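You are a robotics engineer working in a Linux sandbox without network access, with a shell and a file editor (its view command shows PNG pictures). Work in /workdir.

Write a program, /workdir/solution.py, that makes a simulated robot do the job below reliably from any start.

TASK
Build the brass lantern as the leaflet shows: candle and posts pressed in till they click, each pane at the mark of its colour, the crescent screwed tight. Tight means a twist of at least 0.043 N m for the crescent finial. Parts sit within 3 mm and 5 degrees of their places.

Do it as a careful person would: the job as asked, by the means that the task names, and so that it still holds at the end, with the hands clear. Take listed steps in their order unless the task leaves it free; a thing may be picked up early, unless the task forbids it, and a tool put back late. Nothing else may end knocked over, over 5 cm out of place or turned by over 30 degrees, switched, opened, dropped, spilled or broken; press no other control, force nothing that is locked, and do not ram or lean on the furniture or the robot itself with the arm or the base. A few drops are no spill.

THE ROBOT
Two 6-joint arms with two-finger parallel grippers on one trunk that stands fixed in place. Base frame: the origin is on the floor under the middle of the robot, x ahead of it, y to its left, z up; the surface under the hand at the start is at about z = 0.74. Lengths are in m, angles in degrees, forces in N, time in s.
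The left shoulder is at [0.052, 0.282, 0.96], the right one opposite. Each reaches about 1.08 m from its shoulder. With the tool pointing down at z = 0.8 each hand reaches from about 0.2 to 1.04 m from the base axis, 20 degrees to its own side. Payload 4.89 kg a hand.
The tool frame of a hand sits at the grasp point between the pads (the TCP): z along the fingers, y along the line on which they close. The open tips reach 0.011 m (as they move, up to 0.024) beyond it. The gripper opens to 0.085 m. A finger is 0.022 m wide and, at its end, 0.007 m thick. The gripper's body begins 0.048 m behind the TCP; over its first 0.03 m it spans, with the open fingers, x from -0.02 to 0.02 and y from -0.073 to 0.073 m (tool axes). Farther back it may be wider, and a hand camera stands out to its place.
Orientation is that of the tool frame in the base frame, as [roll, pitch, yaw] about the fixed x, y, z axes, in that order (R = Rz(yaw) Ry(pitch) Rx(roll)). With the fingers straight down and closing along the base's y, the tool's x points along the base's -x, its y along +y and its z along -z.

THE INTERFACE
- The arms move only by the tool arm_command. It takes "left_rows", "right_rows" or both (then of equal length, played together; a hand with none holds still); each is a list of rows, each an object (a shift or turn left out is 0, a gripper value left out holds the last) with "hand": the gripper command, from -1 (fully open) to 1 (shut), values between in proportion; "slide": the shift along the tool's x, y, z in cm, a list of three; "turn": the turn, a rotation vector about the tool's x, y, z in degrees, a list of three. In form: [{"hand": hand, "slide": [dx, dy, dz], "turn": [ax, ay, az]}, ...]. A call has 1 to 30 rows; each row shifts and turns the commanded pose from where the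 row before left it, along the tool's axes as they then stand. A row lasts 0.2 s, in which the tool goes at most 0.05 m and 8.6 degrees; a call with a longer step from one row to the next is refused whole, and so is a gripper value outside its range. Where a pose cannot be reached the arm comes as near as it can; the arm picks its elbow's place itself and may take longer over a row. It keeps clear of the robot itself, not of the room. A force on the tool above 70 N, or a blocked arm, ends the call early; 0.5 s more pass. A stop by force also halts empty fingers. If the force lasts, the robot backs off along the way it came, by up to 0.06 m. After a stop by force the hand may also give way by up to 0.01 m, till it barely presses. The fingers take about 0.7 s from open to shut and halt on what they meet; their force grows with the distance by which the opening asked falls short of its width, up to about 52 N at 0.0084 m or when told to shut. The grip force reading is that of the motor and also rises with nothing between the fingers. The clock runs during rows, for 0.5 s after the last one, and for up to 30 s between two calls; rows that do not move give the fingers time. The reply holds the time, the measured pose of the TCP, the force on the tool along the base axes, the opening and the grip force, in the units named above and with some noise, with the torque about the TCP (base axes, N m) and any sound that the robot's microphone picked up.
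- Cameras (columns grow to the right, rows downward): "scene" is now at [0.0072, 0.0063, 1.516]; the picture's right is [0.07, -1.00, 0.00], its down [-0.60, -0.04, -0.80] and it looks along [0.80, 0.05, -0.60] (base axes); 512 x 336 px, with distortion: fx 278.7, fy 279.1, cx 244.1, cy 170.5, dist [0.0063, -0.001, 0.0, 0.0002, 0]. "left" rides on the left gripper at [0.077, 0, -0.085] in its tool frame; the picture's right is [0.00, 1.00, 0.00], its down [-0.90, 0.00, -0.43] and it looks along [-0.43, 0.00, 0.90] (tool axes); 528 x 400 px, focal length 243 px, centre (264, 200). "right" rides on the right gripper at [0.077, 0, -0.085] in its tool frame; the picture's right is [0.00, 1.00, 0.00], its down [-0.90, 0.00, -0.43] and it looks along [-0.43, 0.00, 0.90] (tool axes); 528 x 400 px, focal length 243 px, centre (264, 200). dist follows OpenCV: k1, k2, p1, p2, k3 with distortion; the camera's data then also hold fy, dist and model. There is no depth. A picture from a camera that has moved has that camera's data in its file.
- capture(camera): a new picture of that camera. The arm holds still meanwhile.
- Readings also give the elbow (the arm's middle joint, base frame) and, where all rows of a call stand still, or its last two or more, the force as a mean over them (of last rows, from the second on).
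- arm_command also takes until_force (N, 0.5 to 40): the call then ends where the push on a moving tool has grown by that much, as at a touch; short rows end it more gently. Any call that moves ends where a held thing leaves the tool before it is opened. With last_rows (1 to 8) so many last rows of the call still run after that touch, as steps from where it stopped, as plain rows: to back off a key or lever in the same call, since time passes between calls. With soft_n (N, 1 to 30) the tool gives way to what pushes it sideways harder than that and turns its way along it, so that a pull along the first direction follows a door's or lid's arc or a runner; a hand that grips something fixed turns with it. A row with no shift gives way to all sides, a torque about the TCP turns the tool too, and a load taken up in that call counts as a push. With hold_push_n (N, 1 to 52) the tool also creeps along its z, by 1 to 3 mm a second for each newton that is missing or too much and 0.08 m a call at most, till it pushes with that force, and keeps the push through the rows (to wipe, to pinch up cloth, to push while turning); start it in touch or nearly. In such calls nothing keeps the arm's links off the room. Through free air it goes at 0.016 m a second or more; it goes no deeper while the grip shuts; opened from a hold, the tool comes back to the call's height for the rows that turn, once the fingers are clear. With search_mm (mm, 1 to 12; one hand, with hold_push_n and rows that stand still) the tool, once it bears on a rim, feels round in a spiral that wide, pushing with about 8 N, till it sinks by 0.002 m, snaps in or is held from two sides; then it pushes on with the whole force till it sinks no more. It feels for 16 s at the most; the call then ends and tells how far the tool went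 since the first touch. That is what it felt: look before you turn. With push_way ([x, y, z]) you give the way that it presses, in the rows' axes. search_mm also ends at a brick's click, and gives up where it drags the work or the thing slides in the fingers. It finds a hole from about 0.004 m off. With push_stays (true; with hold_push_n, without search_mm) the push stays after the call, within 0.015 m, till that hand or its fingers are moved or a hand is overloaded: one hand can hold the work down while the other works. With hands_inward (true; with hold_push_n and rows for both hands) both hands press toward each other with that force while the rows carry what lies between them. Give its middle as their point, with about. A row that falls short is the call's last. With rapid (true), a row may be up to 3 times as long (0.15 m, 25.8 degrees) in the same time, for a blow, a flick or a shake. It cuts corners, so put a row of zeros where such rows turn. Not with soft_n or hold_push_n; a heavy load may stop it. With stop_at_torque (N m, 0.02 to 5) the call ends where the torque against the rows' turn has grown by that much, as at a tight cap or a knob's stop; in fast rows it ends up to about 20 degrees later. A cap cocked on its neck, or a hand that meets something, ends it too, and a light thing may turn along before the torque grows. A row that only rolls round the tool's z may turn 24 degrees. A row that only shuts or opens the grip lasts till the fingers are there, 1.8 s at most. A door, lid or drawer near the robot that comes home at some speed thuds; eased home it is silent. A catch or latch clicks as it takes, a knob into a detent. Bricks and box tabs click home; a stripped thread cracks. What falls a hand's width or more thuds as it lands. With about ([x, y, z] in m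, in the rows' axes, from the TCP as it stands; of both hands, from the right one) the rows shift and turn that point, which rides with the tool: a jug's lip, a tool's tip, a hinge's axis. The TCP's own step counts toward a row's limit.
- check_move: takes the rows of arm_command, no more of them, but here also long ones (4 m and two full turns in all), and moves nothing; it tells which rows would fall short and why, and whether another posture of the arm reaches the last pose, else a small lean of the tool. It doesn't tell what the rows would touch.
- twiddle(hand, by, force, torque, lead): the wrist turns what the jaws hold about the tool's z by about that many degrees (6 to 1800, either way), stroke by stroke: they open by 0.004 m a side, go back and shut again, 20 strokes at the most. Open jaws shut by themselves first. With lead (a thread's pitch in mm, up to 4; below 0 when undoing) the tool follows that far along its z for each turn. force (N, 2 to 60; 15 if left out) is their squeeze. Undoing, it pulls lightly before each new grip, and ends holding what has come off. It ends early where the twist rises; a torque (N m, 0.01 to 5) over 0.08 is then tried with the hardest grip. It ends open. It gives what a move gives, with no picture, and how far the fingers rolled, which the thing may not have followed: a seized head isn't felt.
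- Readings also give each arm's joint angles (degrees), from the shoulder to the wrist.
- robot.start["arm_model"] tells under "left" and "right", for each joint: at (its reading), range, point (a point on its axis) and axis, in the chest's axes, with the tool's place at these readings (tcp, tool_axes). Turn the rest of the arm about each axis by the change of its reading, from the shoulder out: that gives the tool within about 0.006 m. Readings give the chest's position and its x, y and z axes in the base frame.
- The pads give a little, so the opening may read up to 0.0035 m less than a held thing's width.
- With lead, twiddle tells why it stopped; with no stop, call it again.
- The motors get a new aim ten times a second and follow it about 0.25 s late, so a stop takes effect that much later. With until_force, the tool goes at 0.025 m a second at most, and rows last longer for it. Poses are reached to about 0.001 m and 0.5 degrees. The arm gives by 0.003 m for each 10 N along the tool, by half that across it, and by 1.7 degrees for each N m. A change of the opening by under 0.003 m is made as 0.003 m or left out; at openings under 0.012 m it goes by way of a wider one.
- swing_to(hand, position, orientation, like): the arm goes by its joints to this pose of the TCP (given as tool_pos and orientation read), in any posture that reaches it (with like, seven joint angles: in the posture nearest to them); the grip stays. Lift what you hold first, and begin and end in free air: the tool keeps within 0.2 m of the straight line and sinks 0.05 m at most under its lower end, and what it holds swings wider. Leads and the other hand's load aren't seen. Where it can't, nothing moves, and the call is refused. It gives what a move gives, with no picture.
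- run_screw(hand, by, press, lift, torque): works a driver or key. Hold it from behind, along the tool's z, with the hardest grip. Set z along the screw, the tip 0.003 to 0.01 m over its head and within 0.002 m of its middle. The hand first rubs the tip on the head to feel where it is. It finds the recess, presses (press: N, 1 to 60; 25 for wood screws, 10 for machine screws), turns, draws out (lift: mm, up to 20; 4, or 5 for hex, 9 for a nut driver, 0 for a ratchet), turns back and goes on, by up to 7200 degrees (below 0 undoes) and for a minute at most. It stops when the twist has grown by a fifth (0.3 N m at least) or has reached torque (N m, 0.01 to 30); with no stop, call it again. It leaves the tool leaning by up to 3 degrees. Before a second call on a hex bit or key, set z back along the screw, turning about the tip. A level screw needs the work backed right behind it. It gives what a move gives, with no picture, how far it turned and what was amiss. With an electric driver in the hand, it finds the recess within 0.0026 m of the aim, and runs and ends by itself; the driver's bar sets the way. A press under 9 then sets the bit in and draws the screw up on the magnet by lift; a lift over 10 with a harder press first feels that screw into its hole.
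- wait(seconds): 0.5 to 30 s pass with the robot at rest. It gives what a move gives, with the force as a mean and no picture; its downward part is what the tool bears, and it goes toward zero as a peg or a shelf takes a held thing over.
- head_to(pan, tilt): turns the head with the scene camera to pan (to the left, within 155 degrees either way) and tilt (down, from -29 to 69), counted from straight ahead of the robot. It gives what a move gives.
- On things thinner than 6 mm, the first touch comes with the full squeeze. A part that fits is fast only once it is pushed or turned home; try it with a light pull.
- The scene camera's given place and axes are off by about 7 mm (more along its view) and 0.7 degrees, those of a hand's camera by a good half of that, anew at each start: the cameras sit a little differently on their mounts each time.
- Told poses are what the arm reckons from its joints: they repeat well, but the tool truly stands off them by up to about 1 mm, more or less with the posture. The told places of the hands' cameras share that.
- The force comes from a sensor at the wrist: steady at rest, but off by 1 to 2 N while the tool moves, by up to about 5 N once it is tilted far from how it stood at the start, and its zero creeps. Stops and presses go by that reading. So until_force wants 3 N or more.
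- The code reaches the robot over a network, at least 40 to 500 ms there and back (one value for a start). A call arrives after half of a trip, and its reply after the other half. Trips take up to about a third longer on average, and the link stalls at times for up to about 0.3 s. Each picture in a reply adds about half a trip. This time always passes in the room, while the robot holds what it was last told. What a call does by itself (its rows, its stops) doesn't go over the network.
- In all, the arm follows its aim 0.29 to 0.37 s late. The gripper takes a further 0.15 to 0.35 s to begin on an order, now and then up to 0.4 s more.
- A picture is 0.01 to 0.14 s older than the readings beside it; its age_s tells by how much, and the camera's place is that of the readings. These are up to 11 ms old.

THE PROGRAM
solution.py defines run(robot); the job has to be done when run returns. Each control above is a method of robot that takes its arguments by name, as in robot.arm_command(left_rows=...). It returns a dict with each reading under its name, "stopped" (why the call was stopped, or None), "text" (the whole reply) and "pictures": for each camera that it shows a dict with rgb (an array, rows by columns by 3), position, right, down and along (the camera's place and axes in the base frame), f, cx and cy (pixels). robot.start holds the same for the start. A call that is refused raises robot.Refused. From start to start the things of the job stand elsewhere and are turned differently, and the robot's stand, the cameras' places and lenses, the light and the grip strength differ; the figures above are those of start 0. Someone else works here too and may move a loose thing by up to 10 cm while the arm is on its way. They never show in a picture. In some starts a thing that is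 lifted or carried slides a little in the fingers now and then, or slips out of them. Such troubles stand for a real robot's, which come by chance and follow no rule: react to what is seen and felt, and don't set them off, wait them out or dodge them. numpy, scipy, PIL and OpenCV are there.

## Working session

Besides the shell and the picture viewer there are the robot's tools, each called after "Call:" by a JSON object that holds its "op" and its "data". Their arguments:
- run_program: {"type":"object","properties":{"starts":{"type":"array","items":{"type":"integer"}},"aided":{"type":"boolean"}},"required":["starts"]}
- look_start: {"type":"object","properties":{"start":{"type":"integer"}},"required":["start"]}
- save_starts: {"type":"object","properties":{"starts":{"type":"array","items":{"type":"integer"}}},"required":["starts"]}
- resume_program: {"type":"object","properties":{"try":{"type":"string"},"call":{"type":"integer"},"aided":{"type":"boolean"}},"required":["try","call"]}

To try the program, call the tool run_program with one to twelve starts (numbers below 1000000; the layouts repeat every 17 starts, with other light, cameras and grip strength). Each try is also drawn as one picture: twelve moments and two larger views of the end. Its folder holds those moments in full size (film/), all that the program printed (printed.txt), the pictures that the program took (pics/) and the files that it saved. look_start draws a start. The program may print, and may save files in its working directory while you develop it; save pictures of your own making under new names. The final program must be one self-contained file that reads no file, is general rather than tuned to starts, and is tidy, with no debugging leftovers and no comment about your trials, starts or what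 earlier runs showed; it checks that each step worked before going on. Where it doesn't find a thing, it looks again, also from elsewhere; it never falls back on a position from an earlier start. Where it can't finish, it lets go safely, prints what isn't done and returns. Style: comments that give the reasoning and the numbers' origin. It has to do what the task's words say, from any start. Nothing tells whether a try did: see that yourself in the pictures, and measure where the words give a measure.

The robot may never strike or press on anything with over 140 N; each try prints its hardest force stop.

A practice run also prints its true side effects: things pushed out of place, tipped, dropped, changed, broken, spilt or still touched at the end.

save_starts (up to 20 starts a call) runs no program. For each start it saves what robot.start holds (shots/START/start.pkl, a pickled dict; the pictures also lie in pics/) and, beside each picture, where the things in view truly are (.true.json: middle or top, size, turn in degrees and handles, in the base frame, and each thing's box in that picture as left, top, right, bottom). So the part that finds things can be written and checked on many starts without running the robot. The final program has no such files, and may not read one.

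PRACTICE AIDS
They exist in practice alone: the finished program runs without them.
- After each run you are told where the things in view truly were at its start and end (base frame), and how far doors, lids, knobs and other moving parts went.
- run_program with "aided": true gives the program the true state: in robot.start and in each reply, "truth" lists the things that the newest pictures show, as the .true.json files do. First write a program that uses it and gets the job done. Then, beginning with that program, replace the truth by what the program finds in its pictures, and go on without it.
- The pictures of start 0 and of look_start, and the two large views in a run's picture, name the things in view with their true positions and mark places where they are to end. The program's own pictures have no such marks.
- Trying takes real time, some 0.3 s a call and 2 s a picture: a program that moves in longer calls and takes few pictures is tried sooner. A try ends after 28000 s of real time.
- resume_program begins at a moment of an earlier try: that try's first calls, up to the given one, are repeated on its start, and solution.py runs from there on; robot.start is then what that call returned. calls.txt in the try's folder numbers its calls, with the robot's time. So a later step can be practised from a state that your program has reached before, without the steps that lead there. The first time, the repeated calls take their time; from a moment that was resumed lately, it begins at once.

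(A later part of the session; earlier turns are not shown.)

```bash
cd /workdir; cat src/d_cell.py
```

```text
# ---------------------------------------------------------------------------------------------
# Moving: what to keep clear of, a way round it, and the calls to the robot
# ---------------------------------------------------------------------------------------------

ROOMY = 0.04  # a gap that leaves nothing to wish for
TIGHT = 0.008  # the least gap on a journey: the arm follows late and cuts corners a little
SLIDE = 0.02  # how far a part can slide down in the fingers unnoticed: they overlap it by little more
ROW_SLIDE, ROW_TURN = 0.045, 8.0  # just under the most that a row may take
ABOVE_ALL = TABLE + 0.135  # no loose part stands higher than a post in its rack
GIVE_ALONG, GIVE_ACROSS = 0.3 * MM, 0.15 * MM  # how far the arm gives for each N, from the task
NOTHING = np.zeros((0, 3))
STILL = [{}] * 3  # rows after which the force is told as a mean


def jaw_row(opening):
    return {"hand": 1 - 2 * opening / FULL_OPENING}


class NoWay(Trouble):
    """No clear way was found, and nothing has moved."""


class Arm:
    def __init__(self, name, side, start):
        self.name, self.side, self.eye = name, side, Eye(start["pictures"][name]["rgb"])
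        self.home = shift(0.55, -0.34 * side, 1.02) @ DOWN  # out of the other's way and above all things
        self.retreat = shift(0.46, -0.42 * side, 1.1) @ DOWN  # still farther out of it
        self.other = None
        self.load, self.attempts = None, 0  # the thing that it holds, and how often it has tried to put that in
        self.gripped = self.in_hand = np.eye(4)  # the load's pose in the tool frame: at the grip, and as last measured
        self.read(start)

    def read(self, reply):
        axes = Rotation.from_euler("xyz", reply[self.name + "_orientation"], degrees=True).as_matrix()
        self.tool, self.opening = pose(reply[self.name + "_tool_pos"], axes), reply[self.name + "_width"]
        self.force, self.torque = np.array(reply[self.name + "_ft_force"]), np.array(reply[self.name + "_ft_torque"])
        self.joints = joints_for(self.side, self.tool)
        self.roll = self.side * self.joints[5]  # the wrist's turn, counted about the tool's z
        if self.load:
            self.load.frame = self.tool @ self.in_hand

    def hold(self, thing):
        self.load, thing.on, self.attempts = thing, None, 0
        self.gripped = self.in_hand = inverse(self.tool) @ thing.frame

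    def reaches(self, tool):
        return within_reach(joints_for(self.side, tool))

    def balls(self, tool=None, opening=None):
        joints = self.joints if tool is None else joints_for(self.side, tool)
        return arm_balls(self.side, joints, opening or self.opening)[1]

    def cargo(self):
        """Points on the load, in the tool frame."""
        return carry(self.in_hand, self.load.shape.coarse_skin) if self.load else NOTHING

    def effort(self, tool):
        """Roughly how far it is to a pose, in m; a turn of the wrist takes as long as 0.3 m for each radian."""
        turns = np.radians(joints_for(self.side, tool) - self.joints)[3:]
        return np.hypot(np.linalg.norm(tool[:3, 3] - self.tool[:3, 3]), 0.3 * np.linalg.norm(turns))


def padded(balls):
    """The bigger a ball, the less exactly it follows the arm."""
    return np.c_[balls[:, :3], balls[:, 3] + 0.2 * np.maximum(balls[:, 3] - 4.5 * MM, 0)]


class Space:
    """What one arm has to keep clear of: table, room, things, and the other arm if its balls are given."""

    def __init__(self, cell, arm, spared=(), beside=None):
        things = [thing for thing in cell.things if thing is not arm.load and thing not in spared]
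        self.tree = cKDTree(np.vstack([cell.backdrop] + [carry(thing.frame, thing.shape.skin) for thing in things]))
        self.arm, self.floor, self.beside = arm, cell.floor, None if beside is None else padded(beside)
        now = padded(arm.balls())
        self.left = max(cell.left, (now[:, 1] + now[:, 3]).max())
        self.right = min(cell.right, (now[:, 1] - now[:, 3]).min())
        if arm.load:  # a post that topples reaches 0.11 m, and may roll on
            self.hazards = 2 * ramp(TableMap.distance_to(things), 0.11, 0) + 2 * ramp(cell.to_edge, 0.2, 0.05)

    def risk(self, tool):
        """The harm of a slip here: least when low over open cloth, more when high or near things or the edge."""
        if not self.arm.load:
            return 0
        corners = carry(tool @ self.arm.in_hand, self.arm.load.shape.corners)
        return self.hazards[TableMap.cells(corners.mean(0))] + (corners[:, 2].min() - TABLE) / 0.1

    def snags(self, tool, cargo):
        """Whether the cargo would catch on something if it had slid down in the fingers."""
        return np.isfinite(self.tree.query(carry(tool, cargo) - SLIDE * UP, distance_upper_bound=5 * MM)[0]).any()

    def gap(self, joints, opening, cargo=NOTHING):
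        """The least gap round the arm and its cargo, up to ROOMY."""
        tool, balls = arm_balls(self.arm.side, joints, opening)
        balls = np.vstack([padded(balls), np.c_[carry(tool, cargo), np.full(len(cargo), MM)]])
        centres, radii = balls[:, :3], balls[:, 3]
        gaps = [ROOMY, (centres[:, 2] - radii)[centres[:, 0] > 0.25].min(initial=9) - self.floor,
                TIGHT + (np.minimum(self.left - centres[:, 1], centres[:, 1] - self.right) - radii).min()]
        for some in (radii < 0.02, radii >= 0.02):
            distance = self.tree.query(centres[some], distance_upper_bound=ROOMY + radii[some].max())[0]
            gaps.append((distance - radii[some]).min())
        if self.beside is not None:
            gaps.append(gap_between(balls, self.beside, ROOMY))
        return min(gaps)

    def gap_at(self, tools, opening, cargo=NOTHING):
        """The least gap over some tool poses; far below zero if one is out of reach."""
        postures = [joints_for(self.arm.side, tool) for tool in tools]
        return min(self.gap(joints, opening, cargo) for joints in postures) if all(map(within_reach, postures)) else -1


def line(start, end, pace, turn_pace=ROW_TURN):
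    """Poses along the straight line after start, no farther apart than the paces."""
    distance, angle = apart(start, end)
    count, step = int(max(distance / pace, angle / turn_pace)) + 1, step_between(start, end)
    return [nudged(start, step * (k + 1) / count) for k in range(count)]


def waypoints(arm, goal, dice):
    """Joint angles by way of which a journey may go: above, behind and beside its ends, and with dice some at random.
    With a load there are low ones too, in rings round the ends and the middle."""
    tools = [arm.home]
    for end in (arm.tool, goal):
        inward = (shoulder(arm.side) - end[:3, 3]) * [1, 1, 0]
        inward /= np.linalg.norm(inward)
        for rise in (0.04, 0.11, 0.2):
            raised = (shift(*(rise * UP + pull * inward)) @ end for pull in np.arange(0, 0.2, 0.02))
            tools.append(next(filter(arm.reaches, raised), end))
        tools += [end @ shift(z=-0.08), shift(*(0.03 * UP + 0.13 * inward)) @ end, pose(arm.home[:3, 3], end[:3, :3])]
        if dice:
            tools += [nudged(shift(z=0.08) @ end, dice.normal(0, [0.08] * 3 + [0.3] * 3)) for _ in range(20)]
            tools += [shift(*(far * axis)) @ end for far in (-0.07, 0.07) for axis in (end @ arm.in_hand)[:3, :3].T]
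    for share, radius in ((0, 0.08), (0, 0.17), (0.5, 0.15), (0.5, 0.28), (1, 0.1), (1, 0.2)) if arm.load else ():
        tool = nudged(arm.tool, share * step_between(arm.tool, goal))
        drop = carry(tool, arm.cargo())[:, 2].min() - TABLE - ROOMY if radius > 0.09 else 0
        tools += [shift(*carry(turn("z", heading), [radius, 0, -drop])) @ tool for heading in range(0, 360, 45)]
    return [joints_for(arm.side, tool) for tool in tools if arm.reaches(tool)]


def route(space, goal, dice):
    """Tool poses along a short, roomy and safe way to the goal, or None. The legs are straight in the joints' angles,
    so they stay within reach; they are tested only as the search (A*) comes to need them. From a tight end the gap
    has to widen at once; a thorough search, with dice, lets it stay as tight for a hand's width."""
    arm, opening, cargo = space.arm, space.arm.opening, space.arm.cargo()
    nodes = [arm.joints, joints_for(arm.side, goal)]
    ends = [(tool, space.gap(joints, opening, cargo)) for tool, joints in zip((arm.tool, goal), nodes)]
    if not arm.reaches(goal) or ends[1][1] < 0:
        return None
    nodes += [joints for joints in waypoints(arm, goal, dice) if space.gap(joints, opening, cargo) > TIGHT]

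    def between(a, b, share):
        return nodes[a] + share * (nodes[b] - nodes[a])

    @lru_cache(None)
    def span(a, b):
        """A leg's length, and the same weighted with the risk."""
        tools = [skeleton(arm.side, between(a, b, share))[0] for share in np.linspace(0, 1, 9 if arm.load else 4)]
        steps = [np.hypot(far, 0.3 * np.radians(angle)) + 1e-6 for far, angle in map(apart, tools, tools[1:])]
        return sum(steps), sum(step * (1 + space.risk(tool)) for step, tool in zip(steps, tools[1:]))

    def length(a, b):
        return span(min(a, b), max(a, b))[0]

    def price(a, b):
        return span(min(a, b), max(a, b))[1]

    def walk(a, b):
        """A leg's cost and poses. No step is longer than the gap, so nothing is missed and tight spots are slow."""
        share, cost, tools, gap = 0, price(a, b), [], space.gap(nodes[a], opening, cargo)
        while share < 1:
            step = np.clip(gap, 5 * MM, 0.025 if arm.load else ROOMY)
            share = min(share + step / length(a, b), 1)
            tools.append(skeleton(arm.side, between(a, b, share))[0])
            gap = space.gap(between(a, b, share), opening, cargo)
            if gap < min(TIGHT, *(at_end - 1.5 * MM + 0.1 * max(apart(end, tools[-1])[0] - 0.1 * bool(dice), 0)
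                                  for end, at_end in ends)):
                return None
            cost += step * (5 * (1 - gap / ROOMY) ** 2 + 30 * space.snags(tools[-1], cargo))
        return cost, tools

    queue, ways = [(0, 0, 0, 0, [])], {}
    while queue:
        _, cost, a, b, tools = heapq.heappop(queue)
        if b in ways:
            continue
        if tools is None:
            leg = walk(a, b)
            if leg:
                heapq.heappush(queue, (cost + leg[0] + length(b, 1), cost + leg[0], a, b, leg[1]))
            continue
        ways[b] = ways[a] + ways[a][-1:] + tools if b else []  # with a pause at each corner
        if b == 1:
            return ways[b]
        for c in set(range(len(nodes))) - set(ways):
            heapq.heappush(queue, (cost + 0.05 + price(b, c) + length(c, 1), cost + 0.05, b, c, None))
    return None


class Cell:
    """The robot and what is known of the things round it."""

    def __init__(self, robot):
        self.robot = robot
        self.arms = left, right = Arm("left", -1, robot.start), Arm("right", 1, robot.start)
        left.other, right.other = right, left
        self.things, self.heard, self.to_edge = [], [], None
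        self.setbacks, self.dice = 0, np.random.default_rng(0)  # how often the present step has failed
        # Until the table has been seen: stay above all parts and short of the leaflet and the side wall.
        self.floor, self.left, self.right = ABOVE_ALL, 0.59, -0.59
        self.backdrop = np.array([(1.07 + 0.27 * up, y, TABLE + up)
                                  for y, up in product(np.arange(-0.5, 0.5, 0.01), np.arange(0, 0.3, 0.01))])

    def whim(self):
        """Added to the cost of each choice, so that a step that has failed is not repeated in just the same way."""
        return 0.15 * self.setbacks * self.dice.random()

    def group(self, thing):
        """A thing with all that stands in it."""
        return [thing] + [other for other in self.things if other.on is thing]

    def vacant(self, thing):
        """Those of a part's berths in which no other stands, each as (rack or base, pose)."""
        taken = [other.frame for other in self.things if other.on and other.kind is thing.kind and other is not thing]
        return [(stand, stand.frame @ berth) for stand, berth in thing.berths
                if all(apart(frame, stand.frame @ berth)[0] > 0.015 for frame in taken)]

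    def holder(self, thing):
        return next((arm for arm in self.arms if arm.load is thing), None)

    def view(self, arm, reply):
        return View(arm.eye, arm.tool, np.vstack([arm.balls(), arm.other.balls()]), reply["pictures"][arm.name]["rgb"])

    def look(self, arm):
        """A new picture. Any thing on the table that it belies is marked for a search."""
        view = self.view(arm, self.robot.capture(camera=arm.name))
        for thing in self.things:
            if not thing.on and not self.holder(thing) and view.belies(thing):
                thing.doubted = True
        return view

    def command(self, arm, rows, **options):
        """Plays rows, and tells whether one of the stops in the options ended them."""
        opening = arm.opening
        for first in range(0, len(rows), 30):
            reply = self.robot.arm_command(**{arm.name + "_rows": rows[first:first + 30]}, **options)
            self.heard.append(reply.get("heard") or "")
            for either in self.arms:
                either.read(reply)
            if reply["stopped"]:
                break
        # A stop halts the fingers, so after one they may be empty without having shut.
        emptied = reply["stopped"] and ("left the tool" in reply["stopped"] or arm.opening < opening - 3 * MM)
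        for either in self.arms:
            if either.load and (either.opening < 2 * MM or either is arm and emptied):
                thing, either.load = either.load, None
                thing.frame = shift(*thing.middle[:2], TABLE) @ resting(thing.shape, thing.frame)
                thing.doubted = True
                raise Trouble(f"the {thing.name} slipped out of the {either.name} hand")
        if reply["stopped"] and not options:
            for thing in self.things:
                pushed = np.linalg.norm(thing.middle - arm.tool[:3, 3]) < thing.shape.radius + 0.15
                thing.doubted |= pushed and not thing.on and not self.holder(thing)
            raise Trouble(f"the {arm.name} arm was stopped: {reply['stopped']}")
        return bool(reply["stopped"])

    def follow(self, arm, tools, settle=False, **options):
        """Moves through tool poses, reckoned from the measured pose so that errors don't add up."""
        rows, last = [], arm.tool
        for tool in tools:
            for ahead in line(last, tool, ROW_SLIDE):
                step, last = step_between(last, ahead), ahead
                rows.append({"slide": (100 * step[:3]).tolist(), "turn": np.degrees(step[3:]).tolist()})
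        return self.command(arm, rows + (STILL if settle else []), **options)

    def glide(self, arm, goal, pace=0.012, **options):
        return self.follow(arm, line(arm.tool, goal, pace, ROW_TURN * pace / ROW_SLIDE * 2), **options)

    def trim(self, arm, goal, point):
        """Brings a point of the tool frame within 0.3 mm of its goal; friction leaves a move short by up to 1 mm."""
        for _ in range(3):
            if np.linalg.norm(carry(arm.tool, point) - carry(goal, point)) > 0.3 * MM:
                self.glide(arm, goal)

    def jaws(self, arm, opening):
        self.command(arm, [jaw_row(opening)])

    def go(self, arm, goal, thorough=False):
        way = route(Space(self, arm, beside=arm.other.balls()), goal, self.dice if thorough else None)
        if way:
            self.follow(arm, way)
            if apart(arm.tool, goal)[0] > 0.01:
                raise Trouble(f"the {arm.name} arm fell short of its goal")
        return bool(way)

    def park(self, arm):
        return apart(arm.tool, arm.home)[0] < 0.01 or self.go(arm, arm.home) or self.go(arm, arm.home, True)

    def travel(self, arm, goal, opening=None):
        """Goes round all things to a pose, with the other arm moved aside if need be, and sets the empty jaws."""
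        if opening and opening < arm.opening - 3 * MM:
            self.jaws(arm, opening)
        if not self.go(arm, goal):
            if not arm.other.load:
                self.park(arm.other)
            if not (self.go(arm, goal) or self.go(arm, goal, True)
                    or not arm.other.load and self.go(arm.other, arm.other.retreat) and self.go(arm, goal, True)):
                raise NoWay(f"there is no clear way for the {arm.name} arm")
        if opening and opening > arm.opening + 3 * MM:
            self.jaws(arm, opening)
```

```bash
cd /workdir; cat src/f_hands.py
```

```text
# ---------------------------------------------------------------------------------------------
# Gripping, handing over and setting down
# ---------------------------------------------------------------------------------------------

BACKED = shift(z=-0.055)  # from a grasp to where the fingers are clear of the part
CLEAR = 2.5 * MM  # the least gap on the last, guarded stretch; things are known to about 1 mm
LIFT = 0.018 + SLIDE + TIGHT  # out of a rack's 18 mm deep groove, even if the part slides in the fingers
LOW = 0.024  # a carry from which a part falls harmlessly, while the fingers would still pass over the base's rim
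FLATTEST = 100  # the tool's least angle from pointing up, at a grip
TOUCH = 4  # N; the force reading wanders by up to 2 N while the tool moves


class Grasp:
    """The tool's pose in a part's frame. It is worked out in a frame with z up: the pads close on a point,
    and the fingertips reach past it until their lowest corner is down to a level."""

    def __init__(self, axes, point, level, width, room, upright=np.eye(4)):
        self.width, self.opening = width * MM, (width + 2 * room) * MM
        corner = 11 * MM * abs(axes[2, 0]) + (self.opening / 2 + 7 * MM) * abs(axes[2, 1])
        self.overlap = min((point[2] - level - corner) / -axes[2, 2], 26 * MM)
        self.tool = inverse(upright) @ pose(point, axes[:3, :3]) @ shift(z=self.overlap - tip_reach(self.width))
        self.cost = (180 - lean_of(axes)) / 100 + abs(axes[2, 1])  # the straighter from above, the better


@lru_cache(None)
def top_grasps(kind):
    """The grasps with which a part can be put in."""
    point, level, width, room, steepest = kind.top_grip
    spins = range(0, 360, 60) if point[1] else range(0, 180, 180 if width < 6 else ROUND)
    tilts = np.linspace(-steepest, steepest, 2 * -(-steepest // 12) + 1)
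    return [Grasp(turn("z", spin + flip) @ turn("y", tilt) @ DOWN,
                  carry(turn("z", spin), point) * MM, level * MM, width, room)
            for spin, flip, tilt in product(spins, (0, 180), tilts)]


def side_grasps(thing):
    """Grasps across a part that lies or leans; a pane is taken across its edges, or over one of them by its faces.
    There are deep ones, and shallow ones for when the part lies on something."""
    if not thing.kind.side_grip or thing.period == ROUND and lean_of(thing.frame) < 15:
        return []
    (alongs, width), axis, grasps = thing.kind.side_grip, thing.frame[:3, 2], []
    across = np.cross(UP, axis) / np.hypot(*axis[:2]) if thing.period == ROUND else thing.frame[:3, 0]
    lying = pose(axes=np.c_[axis, across, np.cross(axis, across)])
    rolls = (0, -8, 8, -15, 15, -28, 28) if thing.period == ROUND else (0, 90, 180, 270)
    for along, flip, roll, tilt in product(alongs, (0, 180), rolls, range(-56, 57, 14)):
        axes = lying @ turn("z", flip) @ turn("x", roll) @ turn("y", tilt) @ DOWN
        point = carry(thing.frame, [0, 0, along * MM])
        thickness = thing.kind.top_grip[2] if roll in (90, 270) else width
        levels = {max(TABLE + MM, point[2] - depth * MM) for depth in (18, 9, 3.5)}
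        for level in levels if lean_of(axes) > FLATTEST else ():
            grasps.append(Grasp(axes, point, level, thickness, 5.5, thing.frame))
            grasps[-1].cost += 0.3 * alongs.index(along) - 20 * grasps[-1].overlap
    return [grasp for grasp in grasps if grasp.overlap > MM]


def share(given, opening, grasp):
    """Whether a second hand can come to a grasp while the first holds the part."""
    first = padded(hand_balls(given, opening))
    return all(gap_between(first, padded(hand_balls(grasp.tool @ shift(z=-back), grasp.opening)), 0.01) > CLEAR
               for back in (0, 0.02))


class Hands:
    def __init__(self, cell, finder):
        self.cell, self.finder = cell, finder

    def picks(self, thing, grasps):
        """The (arm, grasp) pairs that can take a thing where it is, best first."""
        def cost(option):
            arm, tool = option[0], thing.frame @ option[1].tool
            stretch = np.linalg.norm(tool[:3, 3] - shoulder(arm.side))
            return option[1].cost + 0.2 * arm.effort(tool) + 0.6 * stretch + self.cell.whim()

        spaces = {arm: Space(self.cell, arm, spared=[thing]) for arm in self.cell.arms if not arm.load}
        for arm, grasp in sorted(product(spaces, grasps), key=cost):
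            tool, spaces[arm].floor = thing.frame @ grasp.tool, TABLE - CLEAR
            if lean_of(tool) > FLATTEST and spaces[arm].gap_at(
                    [tool, tool @ shift(z=-0.025), tool @ BACKED, shift(z=0.03) @ tool], grasp.opening) > CLEAR:
                yield arm, grasp

    def close_on(self, arm, thing, grasp):
        """Feels its way to a grasp and grips; backs off again unless the jaws then have the thing's width."""
        cell, goal = self.cell, thing.frame @ grasp.tool
        cell.glide(arm, goal @ shift(z=-0.045))
        if not cell.glide(arm, goal @ shift(z=-0.006), 0.005, until_force=TOUCH):
            cell.glide(arm, goal, 0.002, until_force=TOUCH)
        if apart(arm.tool, goal)[0] < 3 * MM:
            cell.jaws(arm, 0)
            if -3.5 * MM < arm.opening - grasp.width < 2 * MM and arm.opening > 2 * MM:  # the pads give
                # They have centred the thing and turned it square to themselves; along them it is where it was.
                x, _, z = carry(inverse(arm.tool), goal[:3, 3])
                thing.frame = arm.tool @ shift(x, 0, z) @ inverse(grasp.tool)
                arm.hold(thing)
                return True
            cell.jaws(arm, grasp.opening)
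        cell.glide(arm, arm.tool @ BACKED, 0.005)
        return False

    def pick(self, arm, thing, grasp, lift=0.03):
        cell, root = self.cell, thing.on or thing
        cell.travel(arm, thing.frame @ grasp.tool @ BACKED, grasp.opening)
        view, guess = cell.look(arm), Guess(cell.group(root), (3, 3, 0, 0, 0, 2))
        fit([guess], [view], cell.things, 9, view_spread=[0.1])
        if root.doubted or (guess.points > 25 and guess.support < SUPPORTED - 0.1):
            guess.undo()
            root.doubted = True
            raise Trouble(f"the {root.name} isn't where it was")
        if not self.close_on(arm, thing, grasp):
            thing.doubted = root.doubted = True
            raise Trouble(f"the grip missed the {thing.name}")
        while root is not thing and lift < LIFT and arm.reaches(shift(z=lift + 4 * MM) @ arm.tool):
            lift += 2 * MM
        cell.glide(arm, shift(z=lift) @ arm.tool, 0.006)

    def drag(self, thing):
        """Draws a low part toward open cloth with the shut fingertips lightly on it; tells whether it could."""
        cell, skin = self.cell, carry(thing.frame, thing.shape.skin)
        top = skin[np.argmax(skin[:, 2] - 0.3 * np.linalg.norm((skin - thing.middle)[:, :2], axis=1))]
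        room, touches = TableMap.distance_to([other for other in cell.things if other is not thing]), []
        for arm in cell.arms:
            space = Space(cell, arm, spared=[thing])
            space.floor = TABLE - CLEAR
            for tilt, spin in product(range(-60, 61, 15), range(0, 360, 20)):
                from_tip = shift(0.011 * np.sign(tilt), 0, -tip_reach(0))  # tilted fingers touch with an edge
                tool = shift(*top) @ turn("z", spin) @ turn("y", tilt) @ DOWN @ from_tip
                if not arm.load and top[2] < TABLE + 0.06 and space.gap_at([tool, shift(z=0.03) @ tool], 0) > CLEAR:
                    touches.append((abs(tilt) / 100 + 0.2 * arm.effort(tool) + cell.whim(), space, tool))
        ways = [np.r_[spot - thing.middle[:2], 0] for spot in self.finder.clear_spots(thing, thing.middle[:2])]
        if thing.period == ROUND:  # across its axis it would roll out from under the fingers
            ways = [thing.frame[:3, 2] * [1, 1, 0] * (way @ thing.frame[:3, 2]) for way in ways]
        for way in (way * min(1, 0.1 / np.linalg.norm(way)) for way in ways if np.linalg.norm(way) > 0.04):
            shifts = [shift(*share * way) for share in np.linspace(0, 1, 9)]
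            overlaps = [(room[TableMap.cells(carry(step, skin))] == 0).sum() for step in shifts]
            for _, space, tool in sorted(touches, key=lambda touch: touch[0]) if max(overlaps) == overlaps[0] else ():
                if space.gap_at([step @ tool for step in shifts], 0) > CLEAR:
                    arm, thing.doubted = space.arm, True
                    cell.jaws(arm, 0)
                    cell.travel(arm, shift(z=0.03) @ tool)
                    if cell.glide(arm, shift(z=-0.003) @ tool, 0.003, until_force=TOUCH):
                        cell.glide(arm, shift(*way) @ arm.tool, 0.005,
                                   hold_push_n=TOUCH, push_way=(-arm.tool[2, :3]).tolist())
                    cell.glide(arm, shift(z=0.03) @ arm.tool, 0.005)
                    return True
        return False

    def let_go(self, arm, opening):
        """The jaws first open a crack and wait, which catches a part that the pads have set swaying."""
        arm.load = None
        self.cell.command(arm, [jaw_row(min(arm.opening + 4.6 * MM, opening))] + 3 * STILL)
        self.cell.jaws(arm, opening)
        self.cell.glide(arm, arm.tool @ BACKED)

    def measure(self, arm, reference, rough, lantern=None):
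        """Finds how the load sits in the hand from both cameras, in the frame that the reference arm reckons with,
        and tells whether it was made out. The pads centre it and keep it square to themselves. Most often it is
        still as it was gripped; else it has slid, which it can do only downward, or has swung between the pads."""
        cell, thing = self.cell, arm.load
        views, pivot = [cell.look(reference), cell.look(reference.other)], arm.tool @ shift(z=0.012)
        if lantern and lantern.doubted:
            raise Trouble("the base has been moved")
        expected, trials = arm.tool @ (arm.gripped if rough else arm.in_hand), []
        starts = [(0, 0, (1, 1, 0.7, 3, 4, 6) if rough else (0.7, 0.7, 0.7, 0.4, 0.4, 1))]
        if rough:
            starts += [(slide, 0, (2, 1, 3, 3, 6, 6)) for slide in (5, 12, 19)]
            starts += [(0, swing, (3, 1, 3, 3, 6, 6)) for swing in (-10, 10, -20, 20, -32, 32)]
        flat = (1, 0.4, 1, 0.2, 1, 0.1) if arm.opening < 6 * MM else 1  # a flat part lies quite flat on the pads
        for slide, swing, spread in starts:
            thing.frame = shift(z=-slide * MM) @ pivot @ turn("y", swing) @ inverse(pivot) @ expected
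            guess = Guess([thing], np.multiply(spread, flat), pivot)
            others = [Guess(cell.group(lantern), (2, 2, 0, 0, 0, 1))] if lantern else []
            fit([guess] + others, views, cell.things, 8 if rough else 4, view_spread=[0.1, 1.2])
            rise = (thing.frame @ inverse(expected) @ pivot)[2, 3] - pivot[2, 3]
            odds = 1 if not trials else 0.97 if rise < -MM else 0.8
            trials.append((odds * guess.merit, guess.points > 25 and guess.support < SUPPORTED - 0.1, thing.frame))
        _, belied, frame = max(trials, key=lambda trial: trial[0])
        thing.frame = expected if belied else frame
        arm.in_hand = inverse(arm.tool) @ thing.frame
        return not belied

    def meeting(self, giver, thing, given, grasp):
        """A pose of the part at which the hands can meet in a V: low, and over a clear part of the table."""
        taker, one, other = giver.other, given[:3, 2], grasp.tool[:3, 2]
        up, across = -(one + other) / np.linalg.norm(one + other), (one - other) / np.linalg.norm(one - other)
        vee = inverse(pose(thing.shape.middle, np.c_[np.cross(across, up), across, up]))
        spaces = [Space(self.cell, arm, spared=[thing]) for arm in (giver, taker)]
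        spots = [(x, y) for x, y in self.finder.clear_spots(thing, (0.72, 0), pitch=16) if x < 0.9 and abs(y) < 0.3]
        options = product(enumerate(spots), (0.1, 0.14, 0.19, 0.25), (0, -35, 35), (0, -20, 20))

        def cost(option):
            (rank, _), height, yaw, lean = option
            return rank / 150 + height + (abs(yaw) + abs(lean)) / 1000 + 0.3 * self.cell.whim()

        for (_, (x, y)), height, yaw, lean in sorted(options, key=cost):
            place = shift(x, y, TABLE + height) @ turn("z", yaw) @ turn("y", lean)
            frame = place @ turn("z", 90 - 90 * giver.side) @ vee
            tools = [[tool, tool @ BACKED] for tool in (frame @ given, frame @ grasp.tool)]
            if (all(arm.reaches(tool) for arm, pair in zip((giver, taker), tools) for tool in pair)
                    and all(space.gap_at(pair, 0.06) > 0.02 for space, pair in zip(spaces, tools))):
                return frame
        return None

    def hand_over(self, giver, grasp, frame):
        cell, taker, thing = self.cell, giver.other, giver.load
        cell.travel(giver, frame @ inverse(giver.in_hand))
        cell.travel(taker, thing.frame @ grasp.tool @ BACKED, grasp.opening)
        if not self.measure(giver, taker, rough=True) or not share(inverse(giver.in_hand), giver.opening, grasp):
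            raise Trouble(f"the {thing.name} has shifted in the {giver.name} hand")
        if not self.close_on(taker, thing, grasp):
            raise Trouble(f"the {taker.name} hand missed the {thing.name}")
        self.let_go(giver, giver.opening + 0.016)

    def rack_places(self, arm):
        """The load's two handiest places in its rack from which it can be taken again from above, each with
        a feel to both sides, as a berth has less than 1 mm to spare."""
        thing, places = arm.load, []

        def effort(place):
            return arm.effort(place @ inverse(arm.in_hand))

        for stand, berth in self.cell.vacant(thing):
            tools = [berth @ grasp.tool @ BACKED for grasp in top_grasps(thing.kind)]
            reached = any(either.reaches(tool) for either in self.cell.arms for tool in tools)
            if reached and stand is not self.finder.base:
                turns = [berth @ turn("z", angle) for angle in range(0, 360, thing.period)]
                places.append((stand, min(turns, key=effort)))
        places.sort(key=lambda place: effort(place[1]))
        return [(stand, place @ shift(y=feel * MM)) for stand, place in places[:2] for feel in (0, 1, -1)]

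    def set_down(self, arm, spots):
        """Sets the load in its rack if it has one, else lays it on the first of the spots that is in reach."""
        cell, thing = self.cell, arm.load
        space, weight, opening = Space(cell, arm), 12 if thing.name == "base" else 0, arm.opening + 0.011
        laid = thing.laid(-arm.tool[:3, 2])
        balls = hand_balls(laid @ inverse(arm.in_hand), arm.opening)
        proud = max(TABLE - (balls[:, 2] - balls[:, 3]).min(), 0)  # how far the fingertips stand below the load
        places = [(None, shift(*(spot - thing.middle[:2]), proud) @ laid) for spot in spots if proud < 0.02]
        for rack, place in self.rack_places(arm) + places:
            down = place @ inverse(arm.in_hand)
            above = shift(z=0.032 if rack else LOW + 2 * proud) @ down
            if (space.gap_at([above], opening, arm.cargo()) > TIGHT
                    and space.gap_at([down, down @ BACKED], opening) > -CLEAR):
                # Low and straight if that is clear, so that a slip does no harm.
                way = line(arm.tool, above, 0.01)
                if Space(cell, arm, beside=arm.other.balls()).gap_at(way, arm.opening, arm.cargo()) > TIGHT - 2 * MM:
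                    cell.glide(arm, above, 0.02)
                else:
                    cell.travel(arm, above)
                cell.trim(arm, above, arm.in_hand[:3, 3])
                cell.glide(arm, shift(z=-0.004 - weight * GIVE_ALONG) @ down, 0.0015, until_force=TOUCH + weight / 2)
                if rack and arm.tool[2, 3] > down[2, 3] + 0.008:  # it stands on the rack's top
                    cell.glide(arm, above, 0.005)
                    continue
                self.let_go(arm, opening)
                thing.on, thing.frame = rack, place
                thing.doubted = not weight  # a light part may rock or roll as the jaws open
                return
        raise Trouble(f"there is no place to set the {thing.name} down")
```

```bash
cd /workdir; ls runs | tail -30; ls runs/030_start209 | head; grep -n "Trying\|Done\|Giving" runs/030_start209/printed.txt; wc -l runs/030_start209/calls.txt; sed -n 1,5p runs/030_start209/calls.txt | cut -c1-300
```

```text
028_start109
028_start121
028_start87
028_start90
028_start98
028_start99
029_start119
029_start122
029_start124
029_start125
029_start126
029_start127
029_start131
029_start133
029_start134
029_start135
029_start138
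029_start155
030_start209
030_start210
030_start211
030_start212
030_start213
030_start214
030_start215
030_start216
030_start217
030_start218
030_start219
030_start220
calls.txt
film
film.png
pics
printed.txt
solution.py
1:Done: base.
2:Done: candle.
3:Done: posts.
4:Trying again: the pane didn't go in.
5:Done: panes.
6:Done: crown.
7:Done: dome.
8:Trying again: the finial slipped out of the left hand.
9:Trying again: the finial didn't go in.
10:Trying again: the finial can't be made out in the hand.
11:Trying again: the finial met something on the way to its place.
12:Trying again: the right arm was stopped: stopped in row 11 (right hand): the force on the tool passed its limit at 80 N (the readings are from after the stop); the commanded pose is now the measured one.
13:Trying again: the finial is to be gripped anew.
14:Trying again: the finial has shifted in the right hand.
15:Trying again: the finial has shifted in the right hand.
16:Trying again: the finial has shifted in the right hand.
17:Trying again: the finial is to be gripped anew.
18:Trying again: the finial has shifted in the right hand.
19:Trying again: the finial has shifted in the right hand.
20:Trying again: the finial has shifted in the right hand.
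21:Giving up: the finial is to be gripped anew. Not done: finial.
783 runs/030_start209/calls.txt
1 1.9 s arm_command
2 3.6 s arm_command
3 4.0 s capture
4 7.3 s arm_command
5 7.7 s capture
```

```bash
cd /workdir; sed -n 600,700p runs/030_start209/calls.txt | tr '\n' ';' | cut -c1-3500; echo; cat dev/rec.py; cat dev/tq.py; cat dev/wt.py
```

```text
600 1258.2 s arm_command;601 1260.7 s arm_command;602 1262.3 s arm_command;603 1264.0 s arm_command;604 1267.4 s arm_command;605 1269.2 s arm_command;606 1271.1 s arm_command;607 1276.8 s arm_command;608 1281.5 s arm_command;609 1285.9 s arm_command;610 1289.5 s arm_command;611 1291.6 s arm_command;612 1291.9 s capture;613 1293.9 s arm_command;614 1294.3 s capture;615 1298.0 s arm_command;616 1299.7 s arm_command;617 1300.1 s capture;618 1302.5 s arm_command;619 1302.8 s capture;620 1306.6 s arm_command;621 1306.9 s capture;622 1308.9 s arm_command;623 1309.3 s capture;624 1311.8 s arm_command;625 1314.8 s arm_command;626 1315.2 s capture;627 1316.7 s arm_command;628 1319.3 s arm_command;629 1321.1 s arm_command;630 1322.6 s arm_command;631 1324.7 s arm_command;632 1331.0 s arm_command;633 1334.4 s arm_command;634 1336.2 s arm_command;635 1343.0 s arm_command;636 1343.4 s capture;637 1343.9 s capture;638 1345.4 s arm_command;639 1348.0 s arm_command;640 1349.5 s arm_command;641 1351.5 s arm_command;642 1354.8 s arm_command;643 1356.4 s arm_command;644 1358.3 s arm_command;645 1367.3 s arm_command;646 1374.3 s arm_command;647 1381.2 s arm_command;648 1385.2 s arm_command;649 1387.0 s arm_command;650 1387.3 s capture;651 1387.9 s capture;652 1393.8 s arm_command;653 1398.2 s arm_command;654 1398.5 s capture;655 1399.1 s capture;656 1401.0 s arm_command;657 1402.1 s arm_command;658 1403.3 s arm_command;659 1404.8 s arm_command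;660 1407.6 s arm_command;661 1409.2 s arm_command;662 1411.0 s arm_command;663 1412.7 s arm_command;664 1414.5 s arm_command;665 1416.2 s arm_command;666 1418.0 s arm_command;667 1419.3 s arm_command;668 1420.9 s arm_command;669 1423.7 s arm_command;670 1424.4 s capture;671 1424.9 s capture;672 1431.2 s arm_command;673 1433.5 s arm_command;674 1433.8 s capture;675 1434.4 s capture;676 1440.2 s arm_command;677 1443.3 s arm_command;678 1446.2 s arm_command;679 1450.9 s arm_command;680 1454.5 s arm_command;681 1455.7 s arm_command;682 1456.9 s arm_command;683 1458.1 s arm_command;684 1462.2 s arm_command;685 1465.2 s arm_command;686 1466.8 s arm_command;687 1468.8 s arm_command;688 1474.7 s arm_command;689 1478.1 s arm_command;690 1480.3 s arm_command;691 1480.7 s capture;692 1483.5 s arm_command;693 1483.8 s capture;694 1486.8 s arm_command;695 1487.1 s capture;696 1489.7 s arm_command;697 1490.0 s capture;698 1495.2 s arm_command;699 1495.6 s capture;700 1498.2 s arm_command;

# ---- dev only: logging and recording
import pickle,time,traceback,resource
np.set_printoptions(precision=1,suppress=True,linewidth=200)
STOP_AFTER=None
class Rec:
    def __init__(s,robot): s.r=robot; s.start=robot.start; s.Refused=robot.Refused; s.n=0; s.clock=0; s.truth=robot.start.get('truth',[]); s.last=robot.start
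    def arm_command(s,**k):
        r=s.r.arm_command(**k); s.n+=1; s.clock=r['clock']; s.last=r
        CALLS.append(dict(n=s.n,k={a:b for a,b in k.items()},r={a:b for a,b in r.items() if a not in('pictures','text','truth')}))
        odd={a:b for a,b in r.items() if not a.startswith(('left_','right_','chest','head','right joints','left joints','stopped')) and a not in('stops so far','text','truth','pictures','clock','taken')}
        if odd and odd!={'heard':'snap'}: print('ODD',odd)
        if r['stopped'] and 'as much as was asked' not in r['stopped']: log('STOP',r['stopped'][:200])
        return r
    def capture(s,**k):
        r=s.r.capture(**k); s.n+=1; s.truth=r.get('truth',[]); return r
R=None; PICS=[]; CALLS=[]
LOG=open('log.txt','w'); _print=print
def log(*a): _print('[%d %.0fs]'%(R.n,R.clock),*a,file=LOG,flush=True)
def print(*a):
    log(*a)
    if not str(a[0]).startswith('Done') or 'finial' in str(a[0]): _print('[%d]'%R.n,*a)
def state(cell): return [(t.name,t.colour,t.frame,cell.things.index(t.on) if t.on else None,t.doubted) for t in cell.things]
_view=Cell.view
def view(self,arm,reply):
    v=_view(self,arm,reply)
    PICS.append(dict(n=R.n,h=arm.name,tools={a.name:a.tool for a in self.arms},w={a.name:a.opening for a in self.arms},mount=arm.eye.mount,hue=arm.eye.cloth_hue,state=state(self),truth=R.truth,
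        load={a.name:self.things.index(a.load) for a in self.arms if a.load}))
    return v
Cell.view=view
def true_off(t):
    c=[x for x in R.truth if t.name in x['name'] and ('rack' in x['name'])==('rack' in t.name)]
    if not c: return None
    x=min(c,key=lambda x:np.linalg.norm(x['centre']-t.middle)); return ((np.array(x['centre'])-t.middle)*1e3,x['tilt'])
def mmdeg(a,b): s=step_between(a,b); return np.r_[s[:3]*1e3,np.degrees(s[3:])]
_fit=fit; LAST=[]
def fit(guesses,*a,**k):
    _fit(guesses,*a,**k); LAST.append([(g.things[0].name,g.points,round(float(g.support),2)) for g in guesses])
def wrap(cls,name,before,after):
    f=getattr(cls,name)
    def g(self,*a,**k):
        b=before(self,*a,**k); LAST.clear()
        r=f(self,*a,**k); after(self,b,r,*a,**k); return r
    setattr(cls,name,g)
no=lambda *a,**k:None
wrap(Finder,'search',no,lambda s,b,r,t,*a:log('search',t.name,'NOT FOUND' if t.doubted else t.middle*1e3,[l[0][1:] for l in LAST]))
wrap(Finder,'choose',no,lambda s,b,r,t,*a:log('choose',t.name,'NOT FOUND' if t.doubted else '',t.middle*1e3,'axis',t.frame[:3,2].round(2).tolist(),[l[0][1:] for l in LAST],'truth',true_off(t)))
wrap(Finder,'calibrate',no,lambda s,b,r:log('calib',LAST,[mmdeg(MOUNT,a.eye.mount) for a in s.cell.arms],'base',s.base.middle*1e3,true_off(s.base)))
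wrap(Finder,'survey',no,lambda s,b,r:log('survey',LAST[-1],[mmdeg(MOUNT,a.eye.mount) for a in s.cell.arms],s.marks))
wrap(Hands,'pick',lambda s,a,t,g,**k:t.frame,lambda s,b,r,a,t,g,**k:log('pick',t.name,a.name,'tilt %.0f'%(180-lean_of(a.tool)),'w %.1f'%(a.opening*1e3),LAST,'F',a.force))
wrap(Hands,'measure',lambda s,a,*k,**kk:(a.in_hand,s.finder.base.frame),lambda s,b,r,a,ref,rough,*k:log(' measure',r,'rough' if rough else 'fine',mmdeg(b[0],a.in_hand),'base',mmdeg(b[1],s.finder.base.frame)[[0,1,5]],' '.join('%d/%.2f'%l[0][1:] for l in LAST),LAST[-1][1:],'truth',true_off(a.load)))
TR=[]
_follow=Cell.follow
def follow(self,arm,tools,settle=False,**o):
    r=_follow(self,arm,tools,settle,**o)
    if settle: TR.append((arm.tool,arm.force))
    return r
Cell.follow=follow
def pre(s,a,seated,c): TR.clear(); return a.force,((a.tool@a.in_hand)[:2,3]-(seated@a.in_hand)[:2,3])*1e3 if a.load else 0
wrap(Job,'press',pre,lambda s,b,r,a,seated,c:log(' press',r,'start',b[1],' '.join('(%.1f %.1f %.1f|%.0f %.0f %.0f)'%(*(T[:3,3]-seated[:3,3])*1e3,*(F-b[0])) for T,F in TR)))
wrap(Job,'check',no,lambda s,b,r,t:log(' check',t.name,LAST[:3],'truth',true_off(t)))
wrap(Hands,'close_on',no,lambda s,b,r,a,t,g:log(' close',t.name,r,[(round(c['r'][a.name+'_width']*1e3,1),c['r'][a.name+'_ft_force']) for c in CALLS[-3:]]) if not r or a.other.load else 0)
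wrap(Job,'is_tight',no,lambda s,b,r,a,z:log(' tight',r,a.torque[2],z,a.tool[2,3]))
wrap(Job,'move',no,lambda s,b,r,t,sp:log('moved',t.name,t.middle*1e3))
wrap(Job,'push_home',no,lambda s,b,r,t:print('pushed home',t.name))
_done=Job.done
def done(self,step):
    _done(self,step); log('cpu %.0f mem %.0f'%(time.process_time(),resource.getrusage(0).ru_maxrss/1024))
    pickle.dump(dict(n=R.n,state=state(self.cell),marks=self.finder.marks,mounts=[a.eye.mount for a in self.cell.arms],hues=[a.eye.cloth_hue for a in self.cell.arms]),open('state_%s.pkl'%step,'wb'))
    if step==STOP_AFTER: raise SystemExit
Job.done=done
_run=run
def run(robot):
    global R; R=Rec(robot)
    try: _run(R)
    except SystemExit: pass
    except Exception: print(traceback.format_exc())
    pickle.dump(PICS,open('views.pkl','wb')); pickle.dump(CALLS,open('calls.pkl','wb'))
import pickle,numpy as np,sys,glob
for d in sorted(glob.glob('../runs/%s_*'%sys.argv[1])):
    try: C=pickle.load(open(d+'/calls.pkl','rb'))
    except Exception as e: print(d,e); continue
    idx=[i for i,c in enumerate(C) if 'stop_at_torque' in c['k']]
    if not idx: print(d,'none'); continue
    h='left' if 'left_rows' in C[idx[-1]]['k'] else 'right'
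    out=[]
    for c in C[idx[-1]-5:]:
        if h+'_rows' not in c['k']: continue
        r=c['r']; rows=c['k'][h+'_rows']
        tag='S' if 'stop_at_torque' in c['k'] else 'J' if 'hand' in rows[0] else '.' if not rows[0] else 'i' if rows[0].get('turn')==[0,0,1] else 'm'
        out.append('%s%s%.3f'%(tag,'!' if r['stopped'] else '',r[h+'_ft_torque'][2]))
    print(d[8:],len(idx),sum(1 for i in idx if C[i]['r']['stopped']),' '.join(out[:26]))
import pickle,numpy as np,glob,re
for d in sorted(glob.glob('../runs/02[89]_*')):
    C=pickle.load(open(d+'/calls.pkl','rb')); L=open(d+'/log.txt').read()
    nd=int(re.search(r'\[(\d+) \d+s\] Done: dome',L)[1]); nc=int(re.search(r'\[(\d+) \d+s\] Done: crown',L)[1])
    def still(lo,hi):
        out=[]
        for c in C:
            if lo<c['n']<=hi:
                h='left' if 'left_rows' in c['k'] else 'right'; rows=c['k'][h+'_rows']
                if rows==[{}]*3: out.append(('s',c['r'][h+'_ft_force'][2]))
                elif len(rows)==10 and 'hand' in rows[0]: out.append(('o',c['r'][h+'_ft_force'][2]))
        return out
    a=still(nc,nd); b=still(nd,9999)
    print(d[8:],'dome held %.1f let go %.1f -> %.1f'%(a[-3][1],a[-1][1],a[-1][1]-a[-3][1]),'| finial poised %.1f, let go after the roll %.1f -> %.1f'%(b[-3][1],b[-1][1],b[-1][1]-b[-3][1]),''.join(x[0] for x in a+b))
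```

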